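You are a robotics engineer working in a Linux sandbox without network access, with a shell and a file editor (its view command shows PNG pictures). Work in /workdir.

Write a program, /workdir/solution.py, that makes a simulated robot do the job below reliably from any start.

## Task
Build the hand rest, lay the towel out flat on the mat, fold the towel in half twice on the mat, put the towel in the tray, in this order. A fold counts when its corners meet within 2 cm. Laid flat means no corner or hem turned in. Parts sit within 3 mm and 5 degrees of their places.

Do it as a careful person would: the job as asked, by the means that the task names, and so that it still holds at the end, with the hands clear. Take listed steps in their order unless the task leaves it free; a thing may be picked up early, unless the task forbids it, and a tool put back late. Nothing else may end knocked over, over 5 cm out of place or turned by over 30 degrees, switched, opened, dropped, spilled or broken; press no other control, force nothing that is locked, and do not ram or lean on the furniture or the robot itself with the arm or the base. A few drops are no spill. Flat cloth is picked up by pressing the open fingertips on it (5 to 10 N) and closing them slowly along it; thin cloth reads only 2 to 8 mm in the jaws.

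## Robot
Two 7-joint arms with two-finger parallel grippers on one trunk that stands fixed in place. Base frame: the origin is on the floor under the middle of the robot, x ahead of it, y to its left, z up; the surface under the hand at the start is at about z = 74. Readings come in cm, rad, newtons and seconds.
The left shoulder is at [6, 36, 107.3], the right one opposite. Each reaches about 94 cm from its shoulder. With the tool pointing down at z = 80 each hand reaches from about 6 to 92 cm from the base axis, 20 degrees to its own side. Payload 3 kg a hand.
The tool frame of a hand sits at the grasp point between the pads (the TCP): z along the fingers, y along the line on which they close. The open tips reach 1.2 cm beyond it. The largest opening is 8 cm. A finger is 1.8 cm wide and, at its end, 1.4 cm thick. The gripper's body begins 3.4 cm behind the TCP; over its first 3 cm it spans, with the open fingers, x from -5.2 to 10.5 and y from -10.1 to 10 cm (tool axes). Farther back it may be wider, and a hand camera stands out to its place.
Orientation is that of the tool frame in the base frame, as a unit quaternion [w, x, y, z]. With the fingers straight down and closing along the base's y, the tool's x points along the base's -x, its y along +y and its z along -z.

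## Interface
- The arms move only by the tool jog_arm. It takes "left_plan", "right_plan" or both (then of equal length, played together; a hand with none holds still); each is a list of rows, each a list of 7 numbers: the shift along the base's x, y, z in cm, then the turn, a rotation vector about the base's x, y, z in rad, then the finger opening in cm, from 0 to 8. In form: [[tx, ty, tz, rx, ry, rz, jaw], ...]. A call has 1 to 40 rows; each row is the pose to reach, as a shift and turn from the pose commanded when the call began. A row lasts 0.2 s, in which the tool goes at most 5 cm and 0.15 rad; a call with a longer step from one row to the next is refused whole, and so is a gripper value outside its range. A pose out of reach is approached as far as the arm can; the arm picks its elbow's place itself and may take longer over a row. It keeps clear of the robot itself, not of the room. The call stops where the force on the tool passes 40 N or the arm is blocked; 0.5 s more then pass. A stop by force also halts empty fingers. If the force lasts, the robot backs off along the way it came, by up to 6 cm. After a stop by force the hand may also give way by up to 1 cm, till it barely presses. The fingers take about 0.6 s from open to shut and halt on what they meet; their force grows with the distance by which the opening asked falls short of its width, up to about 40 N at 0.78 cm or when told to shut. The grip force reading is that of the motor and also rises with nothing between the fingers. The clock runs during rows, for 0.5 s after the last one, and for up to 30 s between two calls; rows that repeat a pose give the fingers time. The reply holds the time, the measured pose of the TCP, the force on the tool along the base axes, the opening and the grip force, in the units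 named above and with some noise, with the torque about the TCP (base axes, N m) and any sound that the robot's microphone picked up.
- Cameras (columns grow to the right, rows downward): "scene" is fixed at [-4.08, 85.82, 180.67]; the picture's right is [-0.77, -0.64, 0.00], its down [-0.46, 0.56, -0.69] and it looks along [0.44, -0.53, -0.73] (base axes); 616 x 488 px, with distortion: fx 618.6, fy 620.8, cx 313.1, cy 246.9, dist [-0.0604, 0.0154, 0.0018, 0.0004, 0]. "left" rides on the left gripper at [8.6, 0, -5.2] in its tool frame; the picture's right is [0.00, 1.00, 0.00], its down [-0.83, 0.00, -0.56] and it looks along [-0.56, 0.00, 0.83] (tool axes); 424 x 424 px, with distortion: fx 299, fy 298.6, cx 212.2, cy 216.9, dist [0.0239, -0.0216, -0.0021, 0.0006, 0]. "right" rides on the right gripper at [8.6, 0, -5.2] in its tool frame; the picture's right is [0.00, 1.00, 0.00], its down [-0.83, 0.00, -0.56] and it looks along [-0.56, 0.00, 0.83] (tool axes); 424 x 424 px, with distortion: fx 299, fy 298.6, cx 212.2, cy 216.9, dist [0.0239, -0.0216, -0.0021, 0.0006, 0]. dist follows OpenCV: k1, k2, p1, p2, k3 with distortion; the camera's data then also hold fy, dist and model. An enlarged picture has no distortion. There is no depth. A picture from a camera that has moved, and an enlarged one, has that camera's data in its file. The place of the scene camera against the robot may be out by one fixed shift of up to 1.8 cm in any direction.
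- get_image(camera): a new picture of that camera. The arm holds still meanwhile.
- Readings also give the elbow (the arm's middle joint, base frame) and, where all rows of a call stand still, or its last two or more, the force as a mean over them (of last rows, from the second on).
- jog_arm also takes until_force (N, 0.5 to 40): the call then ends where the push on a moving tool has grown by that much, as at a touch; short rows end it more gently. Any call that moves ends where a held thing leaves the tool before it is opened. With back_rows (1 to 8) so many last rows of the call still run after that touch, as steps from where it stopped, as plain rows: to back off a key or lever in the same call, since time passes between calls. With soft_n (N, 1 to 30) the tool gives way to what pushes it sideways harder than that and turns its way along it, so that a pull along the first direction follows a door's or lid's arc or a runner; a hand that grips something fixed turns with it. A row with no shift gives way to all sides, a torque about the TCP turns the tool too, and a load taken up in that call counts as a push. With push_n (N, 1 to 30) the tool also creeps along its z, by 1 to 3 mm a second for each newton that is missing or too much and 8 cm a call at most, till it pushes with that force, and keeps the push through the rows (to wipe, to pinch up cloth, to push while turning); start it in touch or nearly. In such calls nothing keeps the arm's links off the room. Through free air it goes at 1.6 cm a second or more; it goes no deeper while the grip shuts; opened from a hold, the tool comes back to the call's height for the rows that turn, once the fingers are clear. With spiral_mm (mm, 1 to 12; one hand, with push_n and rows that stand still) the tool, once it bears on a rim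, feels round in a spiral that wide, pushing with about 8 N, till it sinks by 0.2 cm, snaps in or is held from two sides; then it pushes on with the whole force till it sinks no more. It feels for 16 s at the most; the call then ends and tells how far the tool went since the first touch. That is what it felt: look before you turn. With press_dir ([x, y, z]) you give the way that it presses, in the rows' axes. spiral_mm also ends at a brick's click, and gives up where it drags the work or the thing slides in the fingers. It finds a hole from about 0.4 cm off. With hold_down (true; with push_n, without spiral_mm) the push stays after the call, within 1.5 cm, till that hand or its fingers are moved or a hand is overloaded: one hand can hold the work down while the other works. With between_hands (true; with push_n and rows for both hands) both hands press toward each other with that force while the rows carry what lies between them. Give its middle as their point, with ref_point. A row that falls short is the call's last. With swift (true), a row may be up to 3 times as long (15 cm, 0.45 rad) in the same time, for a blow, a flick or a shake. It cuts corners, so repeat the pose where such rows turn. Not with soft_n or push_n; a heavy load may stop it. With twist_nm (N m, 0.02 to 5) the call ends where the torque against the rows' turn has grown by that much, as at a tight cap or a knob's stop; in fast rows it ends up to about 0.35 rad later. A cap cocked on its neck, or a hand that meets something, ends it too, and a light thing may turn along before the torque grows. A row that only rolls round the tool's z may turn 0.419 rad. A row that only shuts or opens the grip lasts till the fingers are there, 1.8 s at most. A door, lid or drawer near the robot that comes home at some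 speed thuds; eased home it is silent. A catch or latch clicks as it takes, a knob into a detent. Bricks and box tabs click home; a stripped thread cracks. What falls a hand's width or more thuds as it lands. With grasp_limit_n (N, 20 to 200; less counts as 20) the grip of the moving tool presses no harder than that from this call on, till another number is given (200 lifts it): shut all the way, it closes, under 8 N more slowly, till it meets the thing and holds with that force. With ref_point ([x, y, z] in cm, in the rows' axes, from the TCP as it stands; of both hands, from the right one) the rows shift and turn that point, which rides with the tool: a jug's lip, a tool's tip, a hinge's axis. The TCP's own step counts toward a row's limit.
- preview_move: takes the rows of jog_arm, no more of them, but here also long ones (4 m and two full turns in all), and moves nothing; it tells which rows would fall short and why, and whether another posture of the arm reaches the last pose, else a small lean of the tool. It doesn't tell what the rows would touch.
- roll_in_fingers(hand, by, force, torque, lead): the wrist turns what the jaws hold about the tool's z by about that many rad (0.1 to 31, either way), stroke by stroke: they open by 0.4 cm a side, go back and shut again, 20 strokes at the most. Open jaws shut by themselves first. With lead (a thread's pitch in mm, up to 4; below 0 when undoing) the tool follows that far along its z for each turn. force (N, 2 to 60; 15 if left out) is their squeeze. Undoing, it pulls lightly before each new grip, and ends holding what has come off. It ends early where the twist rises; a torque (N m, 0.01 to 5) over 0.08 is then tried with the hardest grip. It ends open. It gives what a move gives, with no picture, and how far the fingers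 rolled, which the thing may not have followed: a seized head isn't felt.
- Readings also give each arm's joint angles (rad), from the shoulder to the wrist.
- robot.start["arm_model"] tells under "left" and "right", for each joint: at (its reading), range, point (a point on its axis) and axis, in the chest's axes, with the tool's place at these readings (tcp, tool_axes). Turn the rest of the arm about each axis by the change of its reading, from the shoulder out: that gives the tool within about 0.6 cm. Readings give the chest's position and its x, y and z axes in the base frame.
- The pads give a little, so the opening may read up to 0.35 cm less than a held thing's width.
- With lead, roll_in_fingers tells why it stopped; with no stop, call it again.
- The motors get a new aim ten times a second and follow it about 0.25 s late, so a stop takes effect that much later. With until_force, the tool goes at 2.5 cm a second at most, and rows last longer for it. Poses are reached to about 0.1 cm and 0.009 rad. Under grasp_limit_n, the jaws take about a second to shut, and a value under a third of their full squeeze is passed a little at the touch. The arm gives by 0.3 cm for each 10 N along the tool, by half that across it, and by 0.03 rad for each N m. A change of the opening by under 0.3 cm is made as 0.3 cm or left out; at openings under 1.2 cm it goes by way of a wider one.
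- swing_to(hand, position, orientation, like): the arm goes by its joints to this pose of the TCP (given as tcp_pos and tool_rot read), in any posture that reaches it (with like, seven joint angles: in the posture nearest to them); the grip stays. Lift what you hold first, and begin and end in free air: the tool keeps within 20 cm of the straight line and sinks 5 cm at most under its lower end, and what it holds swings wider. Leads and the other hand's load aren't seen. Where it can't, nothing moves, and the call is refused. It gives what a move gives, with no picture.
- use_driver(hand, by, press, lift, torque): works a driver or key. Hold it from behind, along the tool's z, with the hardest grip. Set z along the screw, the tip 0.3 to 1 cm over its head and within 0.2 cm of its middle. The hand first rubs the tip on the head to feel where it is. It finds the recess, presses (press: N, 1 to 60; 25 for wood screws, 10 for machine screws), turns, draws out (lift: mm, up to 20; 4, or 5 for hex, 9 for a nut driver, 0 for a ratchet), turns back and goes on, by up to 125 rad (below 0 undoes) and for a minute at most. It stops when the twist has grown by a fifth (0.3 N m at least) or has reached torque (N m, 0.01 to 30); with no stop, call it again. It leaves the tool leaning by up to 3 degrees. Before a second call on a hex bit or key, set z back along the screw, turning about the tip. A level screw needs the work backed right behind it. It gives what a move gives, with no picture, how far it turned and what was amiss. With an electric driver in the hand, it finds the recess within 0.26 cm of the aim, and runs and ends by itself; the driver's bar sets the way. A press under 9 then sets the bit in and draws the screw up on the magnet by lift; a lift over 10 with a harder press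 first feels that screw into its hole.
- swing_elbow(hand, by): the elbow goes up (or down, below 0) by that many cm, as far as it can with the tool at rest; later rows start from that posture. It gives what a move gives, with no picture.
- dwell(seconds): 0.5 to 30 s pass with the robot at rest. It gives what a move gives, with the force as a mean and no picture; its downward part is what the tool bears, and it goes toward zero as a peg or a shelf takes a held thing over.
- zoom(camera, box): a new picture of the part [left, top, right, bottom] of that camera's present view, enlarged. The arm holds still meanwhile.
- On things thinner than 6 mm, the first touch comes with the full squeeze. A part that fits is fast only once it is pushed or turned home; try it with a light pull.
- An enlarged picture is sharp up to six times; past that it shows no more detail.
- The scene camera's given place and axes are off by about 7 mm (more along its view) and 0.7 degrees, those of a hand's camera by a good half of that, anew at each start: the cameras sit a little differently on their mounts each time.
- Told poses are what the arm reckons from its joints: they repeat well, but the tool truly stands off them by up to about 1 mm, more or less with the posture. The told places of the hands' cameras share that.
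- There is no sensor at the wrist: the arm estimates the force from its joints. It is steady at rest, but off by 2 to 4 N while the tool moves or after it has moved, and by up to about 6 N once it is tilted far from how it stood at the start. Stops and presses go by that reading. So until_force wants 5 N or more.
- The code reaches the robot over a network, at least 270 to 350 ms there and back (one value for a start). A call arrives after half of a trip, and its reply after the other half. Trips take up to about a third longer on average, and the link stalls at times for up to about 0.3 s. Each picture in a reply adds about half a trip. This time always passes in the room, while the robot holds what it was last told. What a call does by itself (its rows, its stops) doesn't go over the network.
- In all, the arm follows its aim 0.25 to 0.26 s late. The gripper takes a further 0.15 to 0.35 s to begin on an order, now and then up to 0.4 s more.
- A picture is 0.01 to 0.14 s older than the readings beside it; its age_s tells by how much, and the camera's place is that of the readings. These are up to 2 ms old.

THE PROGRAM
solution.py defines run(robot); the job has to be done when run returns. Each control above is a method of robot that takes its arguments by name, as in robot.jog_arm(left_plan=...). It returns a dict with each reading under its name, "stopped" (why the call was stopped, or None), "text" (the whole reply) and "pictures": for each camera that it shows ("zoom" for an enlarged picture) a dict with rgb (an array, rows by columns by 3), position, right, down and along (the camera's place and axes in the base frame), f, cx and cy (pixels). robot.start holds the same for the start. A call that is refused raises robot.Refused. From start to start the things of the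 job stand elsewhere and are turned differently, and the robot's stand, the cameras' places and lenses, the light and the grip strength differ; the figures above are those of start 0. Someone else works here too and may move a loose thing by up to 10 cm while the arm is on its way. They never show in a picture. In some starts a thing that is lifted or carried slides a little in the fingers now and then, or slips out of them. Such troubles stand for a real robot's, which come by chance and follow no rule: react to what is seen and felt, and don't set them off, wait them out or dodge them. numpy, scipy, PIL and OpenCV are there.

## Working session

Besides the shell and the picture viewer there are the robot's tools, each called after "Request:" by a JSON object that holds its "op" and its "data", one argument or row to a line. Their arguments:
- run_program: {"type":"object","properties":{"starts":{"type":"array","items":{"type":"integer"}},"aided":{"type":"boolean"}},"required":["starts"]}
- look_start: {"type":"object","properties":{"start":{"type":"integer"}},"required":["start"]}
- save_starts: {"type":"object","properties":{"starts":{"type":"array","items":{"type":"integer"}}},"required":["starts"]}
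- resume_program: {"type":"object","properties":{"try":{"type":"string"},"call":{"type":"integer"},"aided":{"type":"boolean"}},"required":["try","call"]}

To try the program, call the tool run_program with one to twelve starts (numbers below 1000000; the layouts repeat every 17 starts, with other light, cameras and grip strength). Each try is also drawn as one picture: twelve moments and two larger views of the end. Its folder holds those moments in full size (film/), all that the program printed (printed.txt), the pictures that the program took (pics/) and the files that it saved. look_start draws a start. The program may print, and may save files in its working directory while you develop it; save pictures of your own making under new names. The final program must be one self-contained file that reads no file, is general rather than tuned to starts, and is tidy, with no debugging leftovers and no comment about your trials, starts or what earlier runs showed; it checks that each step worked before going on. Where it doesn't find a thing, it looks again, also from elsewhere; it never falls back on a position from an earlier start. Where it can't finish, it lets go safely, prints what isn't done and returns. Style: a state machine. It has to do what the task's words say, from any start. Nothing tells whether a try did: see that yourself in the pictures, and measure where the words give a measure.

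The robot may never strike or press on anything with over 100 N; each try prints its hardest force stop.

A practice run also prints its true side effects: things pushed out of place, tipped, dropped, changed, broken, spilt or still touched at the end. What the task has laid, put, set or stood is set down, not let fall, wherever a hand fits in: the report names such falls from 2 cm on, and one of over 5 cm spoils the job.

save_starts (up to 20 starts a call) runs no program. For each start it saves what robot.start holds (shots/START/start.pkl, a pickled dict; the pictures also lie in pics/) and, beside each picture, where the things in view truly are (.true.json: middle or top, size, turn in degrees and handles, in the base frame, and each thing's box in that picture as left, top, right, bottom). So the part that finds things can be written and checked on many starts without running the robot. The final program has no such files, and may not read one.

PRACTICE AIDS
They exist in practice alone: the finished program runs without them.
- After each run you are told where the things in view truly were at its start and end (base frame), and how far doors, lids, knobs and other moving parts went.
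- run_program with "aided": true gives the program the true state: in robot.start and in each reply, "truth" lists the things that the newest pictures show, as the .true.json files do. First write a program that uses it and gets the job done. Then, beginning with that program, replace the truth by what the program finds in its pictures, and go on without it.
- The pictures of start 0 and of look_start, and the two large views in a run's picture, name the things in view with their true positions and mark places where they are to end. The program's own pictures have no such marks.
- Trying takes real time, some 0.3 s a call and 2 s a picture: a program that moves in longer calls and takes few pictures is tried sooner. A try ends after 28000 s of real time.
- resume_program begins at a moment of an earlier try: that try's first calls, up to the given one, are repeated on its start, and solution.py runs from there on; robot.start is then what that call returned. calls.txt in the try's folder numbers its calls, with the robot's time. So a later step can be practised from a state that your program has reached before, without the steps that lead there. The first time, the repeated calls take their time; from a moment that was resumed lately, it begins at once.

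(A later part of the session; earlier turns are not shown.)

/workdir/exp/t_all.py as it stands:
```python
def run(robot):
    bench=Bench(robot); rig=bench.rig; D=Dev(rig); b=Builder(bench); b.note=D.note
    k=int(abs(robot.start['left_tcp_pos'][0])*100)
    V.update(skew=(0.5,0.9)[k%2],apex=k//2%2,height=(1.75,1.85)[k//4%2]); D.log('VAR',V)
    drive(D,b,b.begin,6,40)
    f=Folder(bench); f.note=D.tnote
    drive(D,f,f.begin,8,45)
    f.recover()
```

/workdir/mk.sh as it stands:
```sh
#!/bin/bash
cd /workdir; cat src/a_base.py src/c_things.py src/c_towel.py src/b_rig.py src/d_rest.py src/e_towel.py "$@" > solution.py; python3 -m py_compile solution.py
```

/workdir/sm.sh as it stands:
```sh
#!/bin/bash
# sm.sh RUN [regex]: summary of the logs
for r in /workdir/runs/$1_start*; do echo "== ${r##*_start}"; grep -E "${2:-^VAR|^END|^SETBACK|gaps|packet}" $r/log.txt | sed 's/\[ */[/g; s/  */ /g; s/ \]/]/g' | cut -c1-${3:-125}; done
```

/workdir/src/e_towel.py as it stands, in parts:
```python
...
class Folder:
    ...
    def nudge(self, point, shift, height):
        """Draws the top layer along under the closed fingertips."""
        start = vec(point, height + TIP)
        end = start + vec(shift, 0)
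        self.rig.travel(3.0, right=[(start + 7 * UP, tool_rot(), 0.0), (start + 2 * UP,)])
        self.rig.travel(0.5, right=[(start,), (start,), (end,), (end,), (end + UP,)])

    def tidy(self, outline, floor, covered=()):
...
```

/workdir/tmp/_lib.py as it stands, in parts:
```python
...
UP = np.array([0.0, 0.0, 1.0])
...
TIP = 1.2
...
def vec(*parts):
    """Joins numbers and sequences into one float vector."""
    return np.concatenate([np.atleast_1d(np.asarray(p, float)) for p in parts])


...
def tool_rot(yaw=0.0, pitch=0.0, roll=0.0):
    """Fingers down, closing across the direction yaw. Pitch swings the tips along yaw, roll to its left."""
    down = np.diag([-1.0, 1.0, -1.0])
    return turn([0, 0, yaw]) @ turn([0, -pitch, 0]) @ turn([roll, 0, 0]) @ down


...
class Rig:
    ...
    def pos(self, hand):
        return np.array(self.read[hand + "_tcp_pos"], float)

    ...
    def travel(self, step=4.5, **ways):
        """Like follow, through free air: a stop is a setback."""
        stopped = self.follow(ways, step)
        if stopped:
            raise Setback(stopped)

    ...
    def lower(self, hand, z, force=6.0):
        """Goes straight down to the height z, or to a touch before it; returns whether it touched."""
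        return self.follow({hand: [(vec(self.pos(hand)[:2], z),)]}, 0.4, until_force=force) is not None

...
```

```bash
cd /workdir && python3 - <<'E'
def sub(f,a,b,n=1):
    s=open(f).read(); assert s.count(a)>=1,(f,a); open(f,'w').write(s.replace(a,b) if n==0 else s.replace(a,b,n))
f='src/e_towel.py'
sub(f,'''        start = vec(point, height + TIP)
        end = start + vec(shift, 0)
        self.rig.travel(3.0, right=[(start + 7 * UP, tool_rot(), 0.0), (start + 2 * UP,)])
        self.rig.travel(0.5, right=[(start,), (start,), (end,), (end,), (end + UP,)])
''','''        rig, start = self.rig, vec(point, height + TIP)
        rig.travel(3.0, right=[(start + 7 * UP, tool_rot(), 0.0), (start + 2.5 * UP,)])
        if rig.lower("right", start[2], 7):
            start = rig.pos("right") + 0.3 * UP
        end = start + vec(shift, 0)
        rig.travel(0.5, right=[(start,), (end,), (end,), (end + UP,)])
''')
sub('exp/t_all.py','apex=k//2%2','apex=1')
E
./mk.sh exp/harness.py exp/t_all.py
```

```text
(no output)
```

Request:
{"op": "run_program", "data": {
  "starts": [1,2,3,4,7,8,9,10,11,12,15,16],
  "aided": true
}}

```text
start 1: the program ran to its end; ended at 872 s after 367 calls; force stops 2, the hardest at 40 N; side effects: none; picture: runs/033_start1/film.png
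truly, at the start (base frame, cm): hand rest foot middle [64.4, 28.5, 75.4], turned -90.0 degrees; hand rest leg middle [37.5, 34.6, 77.1], turned 75.0 degrees; hand rest leg middle [37.3, 18.7, 77.1], turned -68.0 degrees; hand rest cradle middle [47.0, 28.7, 75.3], turned -93.0 degrees; hand rest cushion middle [55.8, 29.7, 75.5], turned -85.0 degrees; towel middle [77.6, -28.7, 76.1], its own corners [[70.6, -37.5, 76.2], [75.8, -26.9, 74.2], [70.7, -23.8, 74.8], [82.7, -33.2, 77.6]], 27% lying open; mat top [53.5, -2.6, 74.2], turned 90.0 degrees; tray top [46.6, -34.2, 74.4], turned -91.0 degrees; tray middle [46.6, -34.2, 75.1], turned -91.0 degrees; hand rest leaflet middle [85.3, 11.0, 87.3], turned -76.0 degrees
truly, at the end (base frame, cm): hand rest foot middle [62.2, 35.3, 75.4], turned -162.0 degrees; hand rest leg middle [68.6, 37.4, 78.5], turned 5.0 degrees; hand rest cradle middle [62.1, 35.3, 81.7], turned -161.0 degrees; hand rest cushion middle [62.0, 35.3, 83.7], turned -161.0 degrees; towel middle [46.2, -34.9, 75.7], its own corners [[39.0, -41.8, 75.9], [39.3, -42.1, 75.3], [39.3, -41.2, 74.7], [39.5, -41.4, 77.2]], 26% lying open; mat top [53.5, -2.6, 74.2], turned 90.0 degrees; tray top [46.6, -34.2, 74.4], turned -91.0 degrees; tray middle [46.6, -34.2, 75.1], turned -91.0 degrees
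truly, parts that move: light switch rocker turns from -7 (shut) to 7 (open) degrees: 7 at the start, 7 to 7 on the way, 7 at the end

start 2: the program ran to its end; ended at 779 s after 344 calls; force stops 0; side effects: none; picture: runs/033_start2/film.png
truly, at the start (base frame, cm): hand rest foot middle [59.9, 25.1, 75.4], turned -85.0 degrees; hand rest leg middle [29.7, 30.1, 77.1], turned -113.0 degrees; hand rest leg middle [32.2, 13.2, 77.1], turned -89.0 degrees; hand rest cradle middle [39.5, 26.4, 75.3], turned 110.0 degrees; hand rest cushion middle [51.1, 25.9, 75.5], turned -90.0 degrees; towel middle [69.6, -41.5, 76.1], its own corners [[63.6, -51.1, 77.2], [67.3, -39.6, 74.3], [63.7, -37.3, 74.5], [76.0, -46.3, 77.4]], 27% lying open; mat top [48.5, -7.6, 74.2], turned 90.0 degrees; tray top [41.7, -38.3, 74.4], turned -96.0 degrees; tray middle [41.7, -38.3, 75.1], turned -96.0 degrees; hand rest leaflet middle [79.3, 1.2, 87.3], turned -86.0 degrees
truly, at the end (base frame, cm): hand rest foot middle [57.7, 30.6, 75.4], turned -162.0 degrees; hand rest leg middle [51.3, 28.4, 78.5], turned -163.0 degrees; hand rest cradle middle [57.8, 30.6, 81.7], turned 19.0 degrees; hand rest cushion middle [57.8, 30.7, 83.7], turned -161.0 degrees; towel middle [41.7, -39.0, 75.6], its own corners [[33.7, -45.0, 75.9], [33.8, -45.6, 75.2], [33.9, -44.3, 74.7], [34.5, -45.1, 76.5]], 26% lying open; mat top [48.5, -7.6, 74.2], turned 90.0 degrees; tray top [41.7, -38.3, 74.4], turned -96.0 degrees; tray middle [41.7, -38.3, 75.1], turned -96.0 degrees

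start 3: the program ran to its end; ended at 897 s after 394 calls; force stops 1, the hardest at 40 N; side effects: none; picture: runs/033_start3/film.png
truly, at the start (base frame, cm): hand rest foot middle [66.9, 39.7, 75.4], turned 82.0 degrees; hand rest leg middle [38.3, 39.9, 77.1], turned -93.0 degrees; hand rest leg middle [36.8, 35.5, 77.1], turned -175.0 degrees; hand rest cradle middle [45.3, 37.9, 75.3], turned -96.0 degrees; hand rest cushion middle [56.2, 36.3, 75.5], turned -92.0 degrees; towel middle [66.9, -26.7, 76.4], its own corners [[60.0, -35.3, 74.3], [61.4, -26.7, 75.2], [66.8, -13.1, 74.9], [80.4, -32.9, 74.3]], 36% lying open; mat top [53.5, 7.4, 74.2], turned 90.0 degrees; tray top [50.4, -22.8, 74.4], turned -89.0 degrees; tray middle [50.4, -22.8, 75.1], turned -89.0 degrees
truly, at the end (base frame, cm): hand rest foot middle [62.5, 45.3, 75.4], turned 19.0 degrees; hand rest leg middle [69.0, 47.5, 78.5], turned 177.0 degrees; hand rest leg middle [56.1, 43.1, 78.5], turned 123.0 degrees; hand rest cradle middle [62.6, 45.3, 81.7], turned -161.0 degrees; hand rest cushion middle [62.6, 45.3, 83.7], turned -161.0 degrees; towel middle [51.4, -22.5, 75.6], its own corners [[44.3, -29.4, 75.1], [43.9, -27.8, 74.7], [43.6, -28.1, 76.6], [43.3, -28.9, 75.6]], 26% lying open; mat top [53.5, 7.4, 74.2], turned 90.0 degrees; tray top [51.2, -22.7, 74.4], turned -89.0 degrees
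truly, parts that move: light switch rocker turns from -7 (shut) to 7 (open) degrees: 7 at the start, 7 to 7 on the way, 7 at the end

start 4: the program ran to its end; ended at 1369 s after 549 calls; force stops 0; side effects: none; picture: runs/033_start4/film.png
truly, at the start (base frame, cm): hand rest foot middle [71.9, 32.4, 75.5], turned 71.0 degrees; hand rest leg middle [38.8, 27.4, 77.1], turned -44.0 degrees; hand rest leg middle [36.8, 38.9, 77.1], turned 43.0 degrees; hand rest cradle middle [46.2, 37.3, 75.3], turned -87.0 degrees; hand rest cushion middle [57.7, 40.3, 75.5], turned -70.0 degrees; towel middle [68.0, -17.7, 76.0], its own corners [[58.9, -26.4, 75.1], [66.2, -15.4, 74.3], [60.0, -7.9, 74.7], [83.4, -20.2, 74.3]], 35% lying open; mat top [53.5, 7.4, 74.2], turned 90.0 degrees; tray top [45.4, -25.1, 74.4], turned -88.0 degrees; tray middle [45.4, -25.1, 75.1], turned -88.0 degrees
truly, at the end (base frame, cm): hand rest foot middle [62.7, 45.0, 75.4], turned 15.0 degrees; hand rest leg middle [69.2, 46.7, 78.5], turned -102.0 degrees; hand rest leg middle [56.1, 43.3, 78.5], turned -16.0 degrees; hand rest cradle middle [62.7, 45.0, 81.7], turned -165.0 degrees; hand rest cushion middle [62.8, 45.0, 83.7], turned -165.0 degrees; towel middle [49.7, 16.4, 75.8], its own corners [[54.5, 24.5, 74.9], [49.3, 24.0, 74.5], [55.4, 2.8, 75.5], [52.3, 2.5, 76.5]], 36% lying open; mat top [53.5, 7.4, 74.2], turned 90.0 degrees; tray top [45.4, -25.1, 74.4], turned -88.0 degrees
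truly, parts that move: light switch rocker turns from -7 (shut) to 7 (open) degrees: 7 at the start, 7 to 7 on the way, 7 at the end

start 7: the program ran to its end; ended at 1008 s after 432 calls; force stops 0; side effects: none; picture: runs/033_start7/film.png
truly, at the start (base frame, cm): hand rest foot middle [65.0, 22.9, 75.4], turned -90.0 degrees; hand rest leg middle [38.2, 21.7, 77.1], turned 93.0 degrees; hand rest leg middle [72.5, 13.0, 77.1], turned 106.0 degrees; hand rest cradle middle [47.2, 25.0, 75.3], turned -104.0 degrees; hand rest cushion middle [56.4, 23.0, 75.5], turned 89.0 degrees; towel middle [71.0, -41.3, 76.0], its own corners [[62.2, -46.8, 74.3], [69.3, -38.7, 74.2], [68.0, -26.6, 74.4], [84.1, -46.4, 74.5]], 37% lying open; mat top [53.5, -7.6, 74.2], turned 90.0 degrees; tray top [45.7, -39.0, 74.4], turned -92.0 degrees; tray middle [45.7, -39.0, 75.1], turned -92.0 degrees; hand rest leaflet middle [89.7, 11.0, 87.3], turned -86.0 degrees
truly, at the end (base frame, cm): hand rest foot middle [62.5, 30.3, 75.4], turned -161.0 degrees; hand rest leg middle [56.0, 28.1, 78.5], turned 25.0 degrees; hand rest leg middle [68.9, 32.6, 78.5], turned 33.0 degrees; hand rest cradle middle [62.4, 30.4, 81.7], turned -161.0 degrees; hand rest cushion middle [62.5, 30.4, 83.7], turned 19.0 degrees; towel middle [45.7, -40.6, 75.6], its own corners [[38.5, -47.9, 76.0], [38.6, -48.0, 75.4], [38.7, -47.5, 74.7], [38.6, -46.0, 77.0]], 26% lying open; mat top [53.5, -7.6, 74.2], turned 90.0 degrees; tray top [45.7, -39.0, 74.4], turned -92.0 degrees; tray middle [45.7, -39.0, 75.1], turned -92.0 degrees
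truly, parts that move: light switch rocker turns from -7 (shut) to 7 (open) degrees: 7 at the start, 7 to 7 on the way, 7 at the end

start 8: the program ran to its end; ended at 815 s after 353 calls; force stops 0; side effects: none; picture: runs/033_start8/film.png
truly, at the start (base frame, cm): hand rest foot middle [62.8, 21.6, 75.4], turned -95.0 degrees; hand rest leg middle [33.7, 13.6, 77.1], turned 62.0 degrees; hand rest leg middle [32.9, 29.4, 77.1], turned 78.0 degrees; hand rest cradle middle [40.6, 22.9, 75.3], turned -94.0 degrees; hand rest cushion middle [50.4, 21.3, 75.5], turned -99.0 degrees; towel middle [63.9, -34.4, 75.8], its own corners [[55.4, -47.8, 74.3], [61.5, -32.7, 74.2], [56.8, -19.7, 74.5], [77.2, -37.4, 74.3]], 45% lying open; mat top [48.5, -7.6, 74.2], turned 90.0 degrees; tray top [43.0, -40.1, 74.4], turned -92.0 degrees; tray middle [43.0, -40.1, 75.1], turned -92.0 degrees; hand rest leaflet middle [82.1, 5.1, 87.3], turned -96.0 degrees
truly, at the end (base frame, cm): hand rest foot middle [57.4, 30.4, 75.4], turned -162.0 degrees; hand rest cradle middle [57.4, 30.4, 81.7], turned -161.0 degrees; hand rest cushion middle [57.3, 30.4, 83.7], turned -161.0 degrees; towel middle [42.7, -39.8, 75.6], its own corners [[35.9, -46.1, 76.4], [35.6, -46.9, 75.3], [37.2, -47.5, 75.4], [35.3, -46.7, 74.7]], 25% lying open; mat top [48.5, -7.6, 74.2], turned 90.0 degrees; tray top [43.0, -40.1, 74.4], turned -92.0 degrees; tray middle [43.0, -40.1, 75.1], turned -92.0 degrees

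start 9: the program ran to its end; ended at 917 s after 362 calls; force stops 0; side effects: none; picture: runs/033_start9/film.png
truly, at the start (base frame, cm): hand rest foot middle [67.3, 24.1, 75.4], turned -95.0 degrees; hand rest leg middle [43.4, 28.9, 77.1], turned -60.0 degrees; hand rest leg middle [34.6, 22.6, 77.1], turned 171.0 degrees; hand rest cradle middle [39.1, 13.0, 75.4], turned 165.0 degrees; hand rest cushion middle [50.5, 27.3, 75.5], turned 85.0 degrees; towel middle [67.0, -33.9, 76.1], its own corners [[57.1, -39.8, 74.8], [66.2, -31.5, 74.2], [61.2, -27.8, 76.2], [79.7, -39.6, 74.8]], 32% lying open; mat top [48.5, -7.6, 74.2], turned 90.0 degrees; tray middle [41.7, -38.0, 75.1], turned -90.0 degrees; hand rest leaflet middle [84.3, 12.9, 87.3], turned -86.0 degrees
truly, at the end (base frame, cm): hand rest foot middle [57.8, 30.3, 75.4], turned -162.0 degrees; hand rest leg middle [51.4, 28.2, 78.5], turned 102.0 degrees; hand rest cradle middle [57.9, 30.3, 81.7], turned 18.0 degrees; hand rest cushion middle [58.0, 30.3, 83.7], turned 18.0 degrees; towel middle [39.7, -6.7, 74.9], its own corners [[33.0, 8.2, 74.5], [32.1, 7.3, 76.1], [33.7, -22.1, 75.3], [33.4, -21.4, 74.5]], 52% lying open; mat top [48.5, -7.6, 74.2], turned 90.0 degrees; tray top [41.7, -38.0, 74.4], turned -90.0 degrees; tray middle [41.7, -38.0, 75.1], turned -90.0 degrees
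truly, parts that move: light switch rocker turns from -7 (shut) to 7 (open) degrees: 7 at the start, 7 to 7 on the way, 7 at the end

start 10: the program ran to its end; ended at 1027 s after 435 calls; force stops 1, the hardest at 40 N; side effects: none; picture: runs/033_start10/film.png
truly, at the start (base frame, cm): hand rest foot middle [67.4, 39.6, 75.4], turned -73.0 degrees; hand rest leg middle [41.8, 46.3, 77.1], turned 5.0 degrees; hand rest leg middle [38.9, 28.4, 77.1], turned -50.0 degrees; hand rest cradle middle [48.0, 38.9, 75.3], turned -91.0 degrees; hand rest cushion middle [55.8, 40.1, 75.5], turned -97.0 degrees; towel middle [74.1, -24.8, 76.0], its own corners [[63.8, -29.9, 75.4], [73.2, -22.5, 74.3], [68.9, -19.1, 74.5], [77.4, -32.3, 77.0]], 27% lying open; mat top [53.5, 7.4, 74.2], turned 90.0 degrees; tray top [48.2, -23.5, 74.4], turned -89.0 degrees; tray middle [48.2, -23.5, 75.1], turned -89.0 degrees
truly, at the end (base frame, cm): hand rest foot middle [62.7, 45.3, 75.4], turned -162.0 degrees; hand rest leg middle [69.1, 47.5, 78.5], turned -81.0 degrees; hand rest leg middle [56.2, 43.1, 78.5], turned -136.0 degrees; hand rest cradle middle [62.7, 45.3, 81.7], turned -161.0 degrees; hand rest cushion middle [62.8, 45.2, 83.7], turned -161.0 degrees; towel middle [48.3, -25.1, 75.6], its own corners [[41.6, -32.5, 74.7], [41.8, -31.4, 77.0], [42.1, -33.1, 75.9], [42.0, -33.3, 75.3]], 27% lying open; mat top [53.5, 7.4, 74.2], turned 90.0 degrees; tray top [48.2, -23.5, 74.4], turned -89.0 degrees

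start 11: the program ran to its end; ended at 737 s after 332 calls; force stops 0; side effects: none; picture: runs/033_start11/film.png
truly, at the start (base frame, cm): hand rest foot middle [67.3, 19.7, 75.5], turned -72.0 degrees; hand rest leg middle [64.0, 37.8, 77.1], turned 37.0 degrees; hand rest leg middle [38.4, 20.8, 77.1], turned 20.0 degrees; hand rest cradle middle [46.2, 27.9, 75.3], turned -89.0 degrees; hand rest cushion middle [53.2, 28.0, 75.5], turned -88.0 degrees; towel middle [70.5, -35.3, 76.2], its own corners [[66.9, -44.3, 74.3], [71.1, -31.7, 74.3], [63.2, -32.6, 75.6], [84.1, -31.7, 74.3]], 30% lying open; mat top [53.5, -2.6, 74.2], turned 90.0 degrees; tray top [46.5, -34.5, 74.4], turned -94.0 degrees; tray middle [46.5, -34.5, 75.1], turned -94.0 degrees
truly, at the end (base frame, cm): hand rest foot middle [62.5, 35.4, 75.4], turned -163.0 degrees; hand rest cradle middle [62.6, 35.4, 81.7], turned -163.0 degrees; hand rest cushion middle [62.7, 35.4, 83.7], turned -163.0 degrees; towel middle [46.8, -36.4, 75.6], its own corners [[40.2, -43.8, 75.8], [40.7, -43.9, 75.2], [40.1, -43.7, 74.7], [40.3, -42.6, 77.2]], 27% lying open; mat top [53.5, -2.6, 74.2], turned 90.0 degrees; tray top [46.5, -34.5, 74.4], turned -94.0 degrees; tray middle [46.5, -34.5, 75.1], turned -94.0 degrees
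truly, parts that move: light switch rocker turns from -7 (shut) to 7 (open) degrees: 7 at the start, 7 to 7 on the way, 7 at the end

start 12: the program ran to its end; ended at 1071 s after 464 calls; force stops 2, the hardest at 40 N; side effects: none; picture: runs/033_start12/film.png
truly, at the start (base frame, cm): hand rest foot middle [65.4, 28.1, 75.4], turned -69.0 degrees; hand rest leg middle [36.9, 27.8, 77.1], turned -88.0 degrees; hand rest leg middle [39.8, 37.0, 77.1], turned -105.0 degrees; hand rest cradle middle [45.8, 29.1, 75.3], turned -89.0 degrees; hand rest cushion middle [53.2, 26.1, 75.5], turned 88.0 degrees; towel middle [77.5, -33.3, 76.3], its own corners [[72.1, -42.0, 74.3], [80.5, -30.4, 74.3], [68.8, -24.7, 74.3], [90.0, -36.4, 74.3]], 31% lying open; mat top [53.5, -2.6, 74.2], turned 90.0 degrees; tray top [45.2, -33.8, 74.4], turned -92.0 degrees; tray middle [45.2, -33.8, 75.1], turned -92.0 degrees
truly, at the end (base frame, cm): hand rest foot middle [62.4, 35.2, 75.4], turned -162.0 degrees; hand rest leg middle [68.8, 37.3, 78.5], turned -179.0 degrees; hand rest leg middle [55.9, 33.2, 78.5], turned 164.0 degrees; hand rest cradle middle [62.4, 35.2, 81.7], turned -162.0 degrees; hand rest cushion middle [62.4, 35.2, 83.7], turned 18.0 degrees; towel middle [45.2, -33.8, 75.6], its own corners [[38.4, -39.7, 77.1], [37.8, -40.9, 75.8], [38.3, -41.3, 75.4], [37.7, -39.9, 74.7]], 26% lying open; mat top [53.5, -2.6, 74.2], turned 90.0 degrees; tray top [45.2, -33.8, 74.4], turned -92.0 degrees; tray middle [45.2, -33.8, 75.1], turned -92.0 degrees

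start 15: the program ran to its end; ended at 859 s after 373 calls; force stops 2, the hardest at 40 N; side effects: none; picture: runs/033_start15/film.png
truly, at the start (base frame, cm): hand rest foot middle [67.9, 23.3, 75.4], turned 106.0 degrees; hand rest leg middle [38.9, 15.8, 77.1], turned -156.0 degrees; hand rest leg middle [36.8, 31.6, 77.1], turned 30.0 degrees; hand rest cradle middle [46.2, 23.4, 75.3], turned -90.0 degrees; hand rest cushion middle [55.6, 25.2, 75.5], turned -96.0 degrees; towel middle [76.0, -32.6, 76.0], its own corners [[67.4, -39.6, 74.7], [75.1, -30.2, 74.2], [70.7, -27.9, 76.7], [87.9, -38.5, 74.6]], 32% lying open; mat top [53.5, -7.6, 74.2], turned 90.0 degrees; tray top [48.1, -38.3, 74.4], turned -95.0 degrees; tray middle [48.1, -38.3, 75.1], turned -95.0 degrees
truly, at the end (base frame, cm): hand rest foot middle [62.2, 30.4, 75.4], turned 19.0 degrees; hand rest leg middle [55.8, 28.1, 78.5], turned 120.0 degrees; hand rest leg middle [68.7, 32.5, 78.5], turned -57.0 degrees; hand rest cradle middle [62.2, 30.3, 81.7], turned -161.0 degrees; hand rest cushion middle [62.1, 30.4, 83.7], turned -161.0 degrees; towel middle [48.0, -38.6, 75.7], its own corners [[40.2, -45.2, 75.8], [40.7, -45.5, 75.3], [40.2, -43.8, 74.7], [40.6, -44.9, 76.7]], 26% lying open; mat top [53.5, -7.6, 74.2], turned 90.0 degrees; tray top [48.1, -38.3, 74.4], turned -95.0 degrees; tray middle [48.1, -38.3, 75.1], turned -95.0 degrees
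truly, parts that move: light switch rocker turns from -7 (shut) to 7 (open) degrees: 7 at the start, 7 to 7 on the way, 7 at the end

start 16: the program ran to its end; ended at 869 s after 382 calls; force stops 5, the hardest at 40 N; side effects: none; picture: runs/033_start16/film.png
truly, at the start (base frame, cm): hand rest foot middle [64.5, 29.4, 75.4], turned -96.0 degrees; hand rest leg middle [38.1, 37.1, 77.1], turned 139.0 degrees; hand rest leg middle [37.5, 21.2, 77.1], turned -6.0 degrees; hand rest cradle middle [46.2, 27.9, 75.3], turned -89.0 degrees; hand rest cushion middle [53.8, 30.1, 75.5], turned -89.0 degrees; towel middle [72.3, -34.1, 75.9], its own corners [[63.5, -42.5, 75.8], [69.9, -32.1, 74.3], [64.6, -22.2, 75.2], [88.2, -36.8, 74.5]], 40% lying open; mat top [53.5, -2.6, 74.2], turned 90.0 degrees; tray top [46.3, -34.0, 74.4], turned -91.0 degrees; tray middle [46.3, -34.0, 75.1], turned -91.0 degrees; hand rest leaflet middle [85.2, 18.4, 87.3], turned -95.0 degrees
truly, at the end (base frame, cm): hand rest foot middle [62.2, 35.6, 75.4], turned -162.0 degrees; hand rest leg middle [68.6, 37.7, 78.5], turned 74.0 degrees; hand rest leg middle [55.7, 33.4, 78.5], turned -71.0 degrees; hand rest cradle middle [62.1, 35.6, 81.7], turned -161.0 degrees; hand rest cushion middle [62.1, 35.6, 83.7], turned -161.0 degrees; towel middle [46.2, -34.8, 75.6], its own corners [[39.4, -42.9, 75.7], [39.4, -42.0, 75.2], [39.2, -41.5, 74.7], [39.6, -41.1, 76.9]], 26% lying open; mat top [53.5, -2.6, 74.2], turned 90.0 degrees; tray top [46.3, -34.0, 74.4], turned -91.0 degrees; tray middle [46.3, -34.0, 75.1], turned -91.0 degrees
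```

```bash
cd /workdir; ./sm.sh 033
```

```text
== 1
VAR {'skew': 0.9, 'apex': 1, 'height': 1.75}
END None 191 409 
SETBACK 276 the pinch did not take the corner
 gaps [0. -0.7 1.2] [-0.8 -1. 1.1]
 344 packet 0 [-0.1 -0.7 0.6] [-0.1 -0.5 1.3] [0.5 0. 2.8] max 0.9 seen 0.4 way [0.1 -0.3] err [-0.4 -0.3]
 365 packet 0 [0. -0.9 0.6] [-0.3 -0.6 1.2] [0.2 -0.2 2.5] max 0.9 seen 0.5 way [0. -0.5] err [-0.2 -0.1]
END None 365 868 be lo li tr re lt tp lo lo tp re lo tp lo lo fo co ft ct st cs
== 10
VAR {'skew': 0.5, 'apex': 1, 'height': 1.85}
SETBACK 171 the cushion has been moved
END None 213 441 
SETBACK 313 stopped in row 2 (right hand): the held thing left the tool; the commanded pose is now the measured one
SETBACK 355 stopped in row 2 (right hand): the held thing left the tool; the commanded pose is now the measured one
 gaps [0.8 -0.8 1.6] [-1. -0.9 0.8]
 399 packet 0 [0.5 -0.9 0.6] [1.1 -1.2 1.4] [1.1 0. 2.2] max 1.6 seen 1.9 way [-1.1 0.5] err [-0.1 -0.1]
 419 packet 0 [0.3 -0.9 0.6] [0.5 -0.7 1.2] [0.3 1. 2.3] max 1.9 seen 1.8 way [0.5 -1.7] err [-0.2 -0.1]
 426 packet 1 [0.4 -0.9 0.6] [0.6 -0.7 1.2] [0.3 1. 2.3] max 1.9 seen 1.8 way [0.3 -1.7] err [-0. -0.1]
 433 packet 2 [0.4 -0.8 0.6] [0.5 -0.6 1.2] [0.2 1.1 2.3] max 1.9 seen 1.6 way [0.2 -1.6] err [0.2 -0.3]
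END None 433 1022 be lo li tr re li tr re lt tp lo lo fo re lo tp lo lo fo re lo fo co ft ct st cs
== 11
VAR {'skew': 0.9, 'apex': 1, 'height': 1.85}
END None 193 380 
 gaps [0.8 -0.9 1.2] [-2.2 -1.2 -0.2]
 287 packet 0 [0.7 -0.9 0.5] [0.6 -0.9 1.1] [2.3 -0.3 1.7] max 2.3 seen 2.5 way [-2.4 0.6] err [0.1 0.]
 294 packet 1 [0.7 -0.9 0.6] [0.3 -0.8 1.1] [0.7 0.2 1.7] max 1.1 seen 1.2 way [0.7 -1.] err [-0.2 -0.1]
 316 packet 0 [0.7 -1.1 0.6] [0.1 -0.6 1.] [0.2 1.2 1.7] max 2.4 seen 2.1 way [0.6 -2.] err [0.1 -0.2]
 323 packet 1 [0.8 -1.1 0.6] [0.2 -0.6 1.] [0.2 1.2 1.7] max 2.4 seen 2.1 way [0.6 -2.] err [0.1 -0.1]
 330 packet 2 [0.6 -0.2 0.5] [0.1 -0.1 1.1] [0.2 1.1 2.5] max 1.4 seen 1.0 way [-0. -1.] err [0.2 -0.3]
END None 330 733 be lo li tr re lt tp lo lo fo co ft ct st cs
== 12
VAR {'skew': 0.5, 'apex': 1, 'height': 1.85}
END None 189 381 
SETBACK 214 stopped in row 2 (right hand): the held thing left the tool; the commanded pose is now the measured one
SETBACK 309 stopped in row 2 (left hand): the held thing left the tool; the commanded pose is now the measured one
SETBACK 372 stopped in row 2 (right hand): the held thing left the tool; the commanded pose is now the measured one
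 gaps [0.6 -0.2 1.5] [-0.2 -0.4 1.6]
 441 packet 0 [0.3 -0.3 0.9] [0.2 -0.6 1.5] [0.6 0.4 2.6] max 1.1 seen 0.8 way [-0.3 -0.8] err [-0.2 -0.2]
 462 packet 0 [0.6 -1.4 0.7] [0.1 -1. 1.1] [0.7 0.2 2.4] max 1.6 seen 1.2 way [0.1 -1.2] err [-0.1 -0.4]
END None 462 1068 be lo li re lo li tr re lt tp lo lo li tr re li tr re re lo li tr re lt tp lo lo fo re lo tp lo lo fo co ft
== 15
VAR {'skew': 0.9, 'apex': 1, 'height': 1.75}
SETBACK 168 the cushion has been moved
END None 209 428 
 gaps [0.8 -0.8 1.4] [-1.2 -1. 1.]
 342 packet 0 [0.6 -0.8 0.8] [0.4 -1. 1.3] [1.5 -0.6 2.2] max 1.6 seen 1.6 way [-1.4 0.8] err [0.1 0.]
 349 packet 1 [0.6 -0.8 0.7] [0.2 -0.8 1.3] [0.9 -0.2 2.2] max 1.0 seen 0.9 way [-0.6 -0.5] err [0. 0.]
 371 packet 0 [0.5 -1.7 0.6] [0. -1.4 1.1] [0.4 -1.1 2.] max 1.8 seen 0.8 way [0.1 -0.5] err [0.1 0.1]
END None 371 854 be lo li tr re lt tp lo lo tp lo lo fo co ft ct st cs
== 16
VAR {'skew': 0.5, 'apex': 1, 'height': 1.85}
END None 190 398 
SETBACK 269 stopped in row 24 (right hand): the held thing left the tool; the commanded pose is now the measured one
 gaps [0.1 -0.4 1.1] [-1.1 -0.7 1.]
 339 packet 0 [0.1 -0.2 0.6] [0.1 -0.8 1.1] [0.6 0.6 2.2] max 1.5 seen 1.3 way [-0.3 -1.3] err [-0. -0.]
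 346 packet 1 [0.1 -0.2 0.6] [0.1 -0.9 1.1] [0.5 0.3 2.2] max 1.3 seen 1.1 way [-0.2 -1.] err [-0.1 0.]
 366 packet 0 [0.2 -0.5 0.5] [0. -1.5 1.] [0.3 0.4 2.2] max 1.9 seen 1.6 way [-0.1 -1.6] err [-0. -0.2]
 373 packet 1 [0.2 -0.4 0.5] [0.1 -1.4 1.] [0.4 0.5 2.2] max 1.9 seen 1.6 way [-0. -1.6] err [-0.1 -0.1]
 380 packet 2 [0.2 -0.5 0.5] [0.2 -1.4 1.] [0.4 0.4 2.2] max 1.8 seen 1.6 way [0. -1.6] err [-0.1 -0.2]
END None 380 865 be lo li tr re lt tp lo lo tp lo re lo tp lo lo fo co ft ct st cs
== 2
VAR {'skew': 0.5, 'apex': 1, 'height': 1.85}
END None 191 382 
SETBACK 236 the right arm falls short
 gaps [0.4 -0.6 1.1] [-1.4 -1.3 0.3]
 322 packet 0 [0.2 -0.6 0.5] [0.2 0. 1.1] [1.2 0.2 1.8] max 1.3 seen 1.1 way [-0.8 -0.8] err [0. 0.2]
 342 packet 0 [-0.1 -1.3 0.5] [-0.2 -0.7 1.2] [0.6 -0.8 1.8] max 1.3 seen 0.9 way [-0.8 0.3] err [0.1 0.1]
END None 342 776 be lo li tr re lt tp re lo li tr re lt tp lo lo fo co ft ct st cs
== 3
VAR {'skew': 0.9, 'apex': 1, 'height': 1.75}
SETBACK 57 stopped in row 6 (left hand): the held thing left the tool; the commanded pose is now the measured one
END None 211 432 
SETBACK 235 stopped in row 13 (right hand): the held thing left the tool; the commanded pose is now the measured one
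 gaps [0.9 -0.9 1.8] [-1.4 -0.9 1.4]
 342 packet 0 [0.5 -1. 0.6] [0.3 -1.2 1.2] [1.6 -0.3 2.1] max 1.6 seen 1.5 way [-1.3 -0.7] err [0. -0.2]
 349 packet 1 [0.5 -1. 0.6] [0.2 -1.3 1.1] [0.9 -0.5 2.] max 1.3 seen 0.8 way [-0.6 -0.5] err [-0. -0.2]
SETBACK 359 the pinch did not take the edge
 366 packet 0 [0.6 -1. 0.4] [-0.5 -1.4 0.8] [-0.3 -0.4 1.9] max 1.5 seen 0.9 way [0.2 -0.9] err [-0.2 -0.2]
 392 packet 0 [0.4 -1.6 0.4] [-0.6 -1.1 0.9] [-0.3 -0.3 1.9] max 1.6 seen 0.6 way [-0.1 -0.6] err [-0. -0.3]
END None 392 892 be lo li tr re lo li tr re lt tp lo lo tp lo lo fo co ft ct st re ct st cs
== 4
VAR {'skew': 0.9, 'apex': 1, 'height': 1.75}
SETBACK 32 the cradle has been moved
END None 210 456 
SETBACK 298 the towel has slipped out
SETBACK 330 the pinch did not take the corner
 gaps [2.1 -1. 0.7] [-1.3 -1.5 1.2]
END UNFINISHED 546 1354 be lo li tr re lt tp lo lo tp lo re lo li re lo li tr re li tr re lt tp lo lo fo co lo tp lo lo tp lo
== 7
VAR {'skew': 0.9, 'apex': 1, 'height': 1.75}
SETBACK 139 the cradle has been moved
END None 210 435 
 gaps [0.8 -0.6 1.5] [-1.5 -1.2 1.]
 386 packet 0 [0.6 -0.7 0.9] [0.6 -0.8 1.5] [1.7 0.4 2.3] max 1.7 seen 1.7 way [-1.7 0.1] err [0.1 -0.1]
 393 packet 1 [0.6 -0.7 0.9] [0.6 -0.8 1.5] [0.8 0.6 2.3] max 1.4 seen 1.3 way [0. -1.3] err [0. -0.1]
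 415 packet 0 [-0.1 -0.5 0.7] [-0.3 -0.4 1.3] [-0.1 1.5 2.2] max 2.0 seen 1.7 way [0.1 -1.7] err [0.1 -0.3]
 422 packet 1 [-0.1 -0.5 0.7] [-0.3 -0.3 1.3] [-0.1 1.5 2.3] max 2.0 seen 1.7 way [-0. -1.7] err [0.1 -0.1]
 429 packet 2 [-0.1 -0.5 0.7] [-0.2 -0.4 1.3] [-0.1 1.5 2.3] max 2.0 seen 1.7 way [0.1 -1.7] err [0.1 -0.2]
END None 429 1001 be lo li tr re lt tp lo lo li tr re lt tp lo lo tp lo lo fo co ft ct st cs
== 8
VAR {'skew': 0.5, 'apex': 1, 'height': 1.85}
SETBACK 31 the cushion has been moved
END None 205 437 
 gaps [1.6 -0.3 0.7] [-0.7 -0.6 1.6]
 330 packet 0 [1.6 -0.3 0.8] [0.4 0. 0.7] [1.1 0.6 1.9] max 1.6 seen 1.0 way [-1. -0.3] err [0.1 -0.1]
 351 packet 0 [1.9 -0.8 0.7] [0.3 -0.2 0.6] [0.6 0.6 1.7] max 2.1 seen 0.7 way [-0.2 -0.7] err [0. -0.2]
END None 351 811 be lo tp lo lo li tr re lt tp lo lo fo co ft ct st cs
== 9
VAR {'skew': 0.9, 'apex': 1, 'height': 1.75}
END None 185 384 
 gaps [0.3 -0.7 0.8] [-0.9 -0.9 1.7]
SETBACK 276 the pinch did not take the edge
 gaps [0.3 -0.7 0.8] [-1.2 -0.8 1.6]
SETBACK 287 the pinch did not take the edge
 gaps [0.3 -0.7 0.8] [-1.2 -0.8 1.6]
SETBACK 299 the pinch did not take the edge
 gaps [0.3 -0.7 0.8] [-1.2 -0.8 1.6]
SETBACK 311 the pinch did not take the edge
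 gaps [0.3 -0.7 0.8] [-1.1 -0.8 1.6]
SETBACK 323 the pinch did not take the edge
 gaps [0.3 -0.7 0.8] [-1.1 -0.9 1.6]
SETBACK 335 the pinch did not take the edge
 gaps [0.3 -0.7 0.8] [-1.2 -0.9 1.6]
SETBACK 347 the pinch did not take the edge
 gaps [0.3 -0.7 0.8] [-1. -0.9 1.6]
SETBACK 359 the pinch did not take the edge
END UNFINISHED 362 916 be lo li tr re lt tp lo lo fo co ft re co ft re co ft re co ft re co ft re co ft re co ft re co ft re
```

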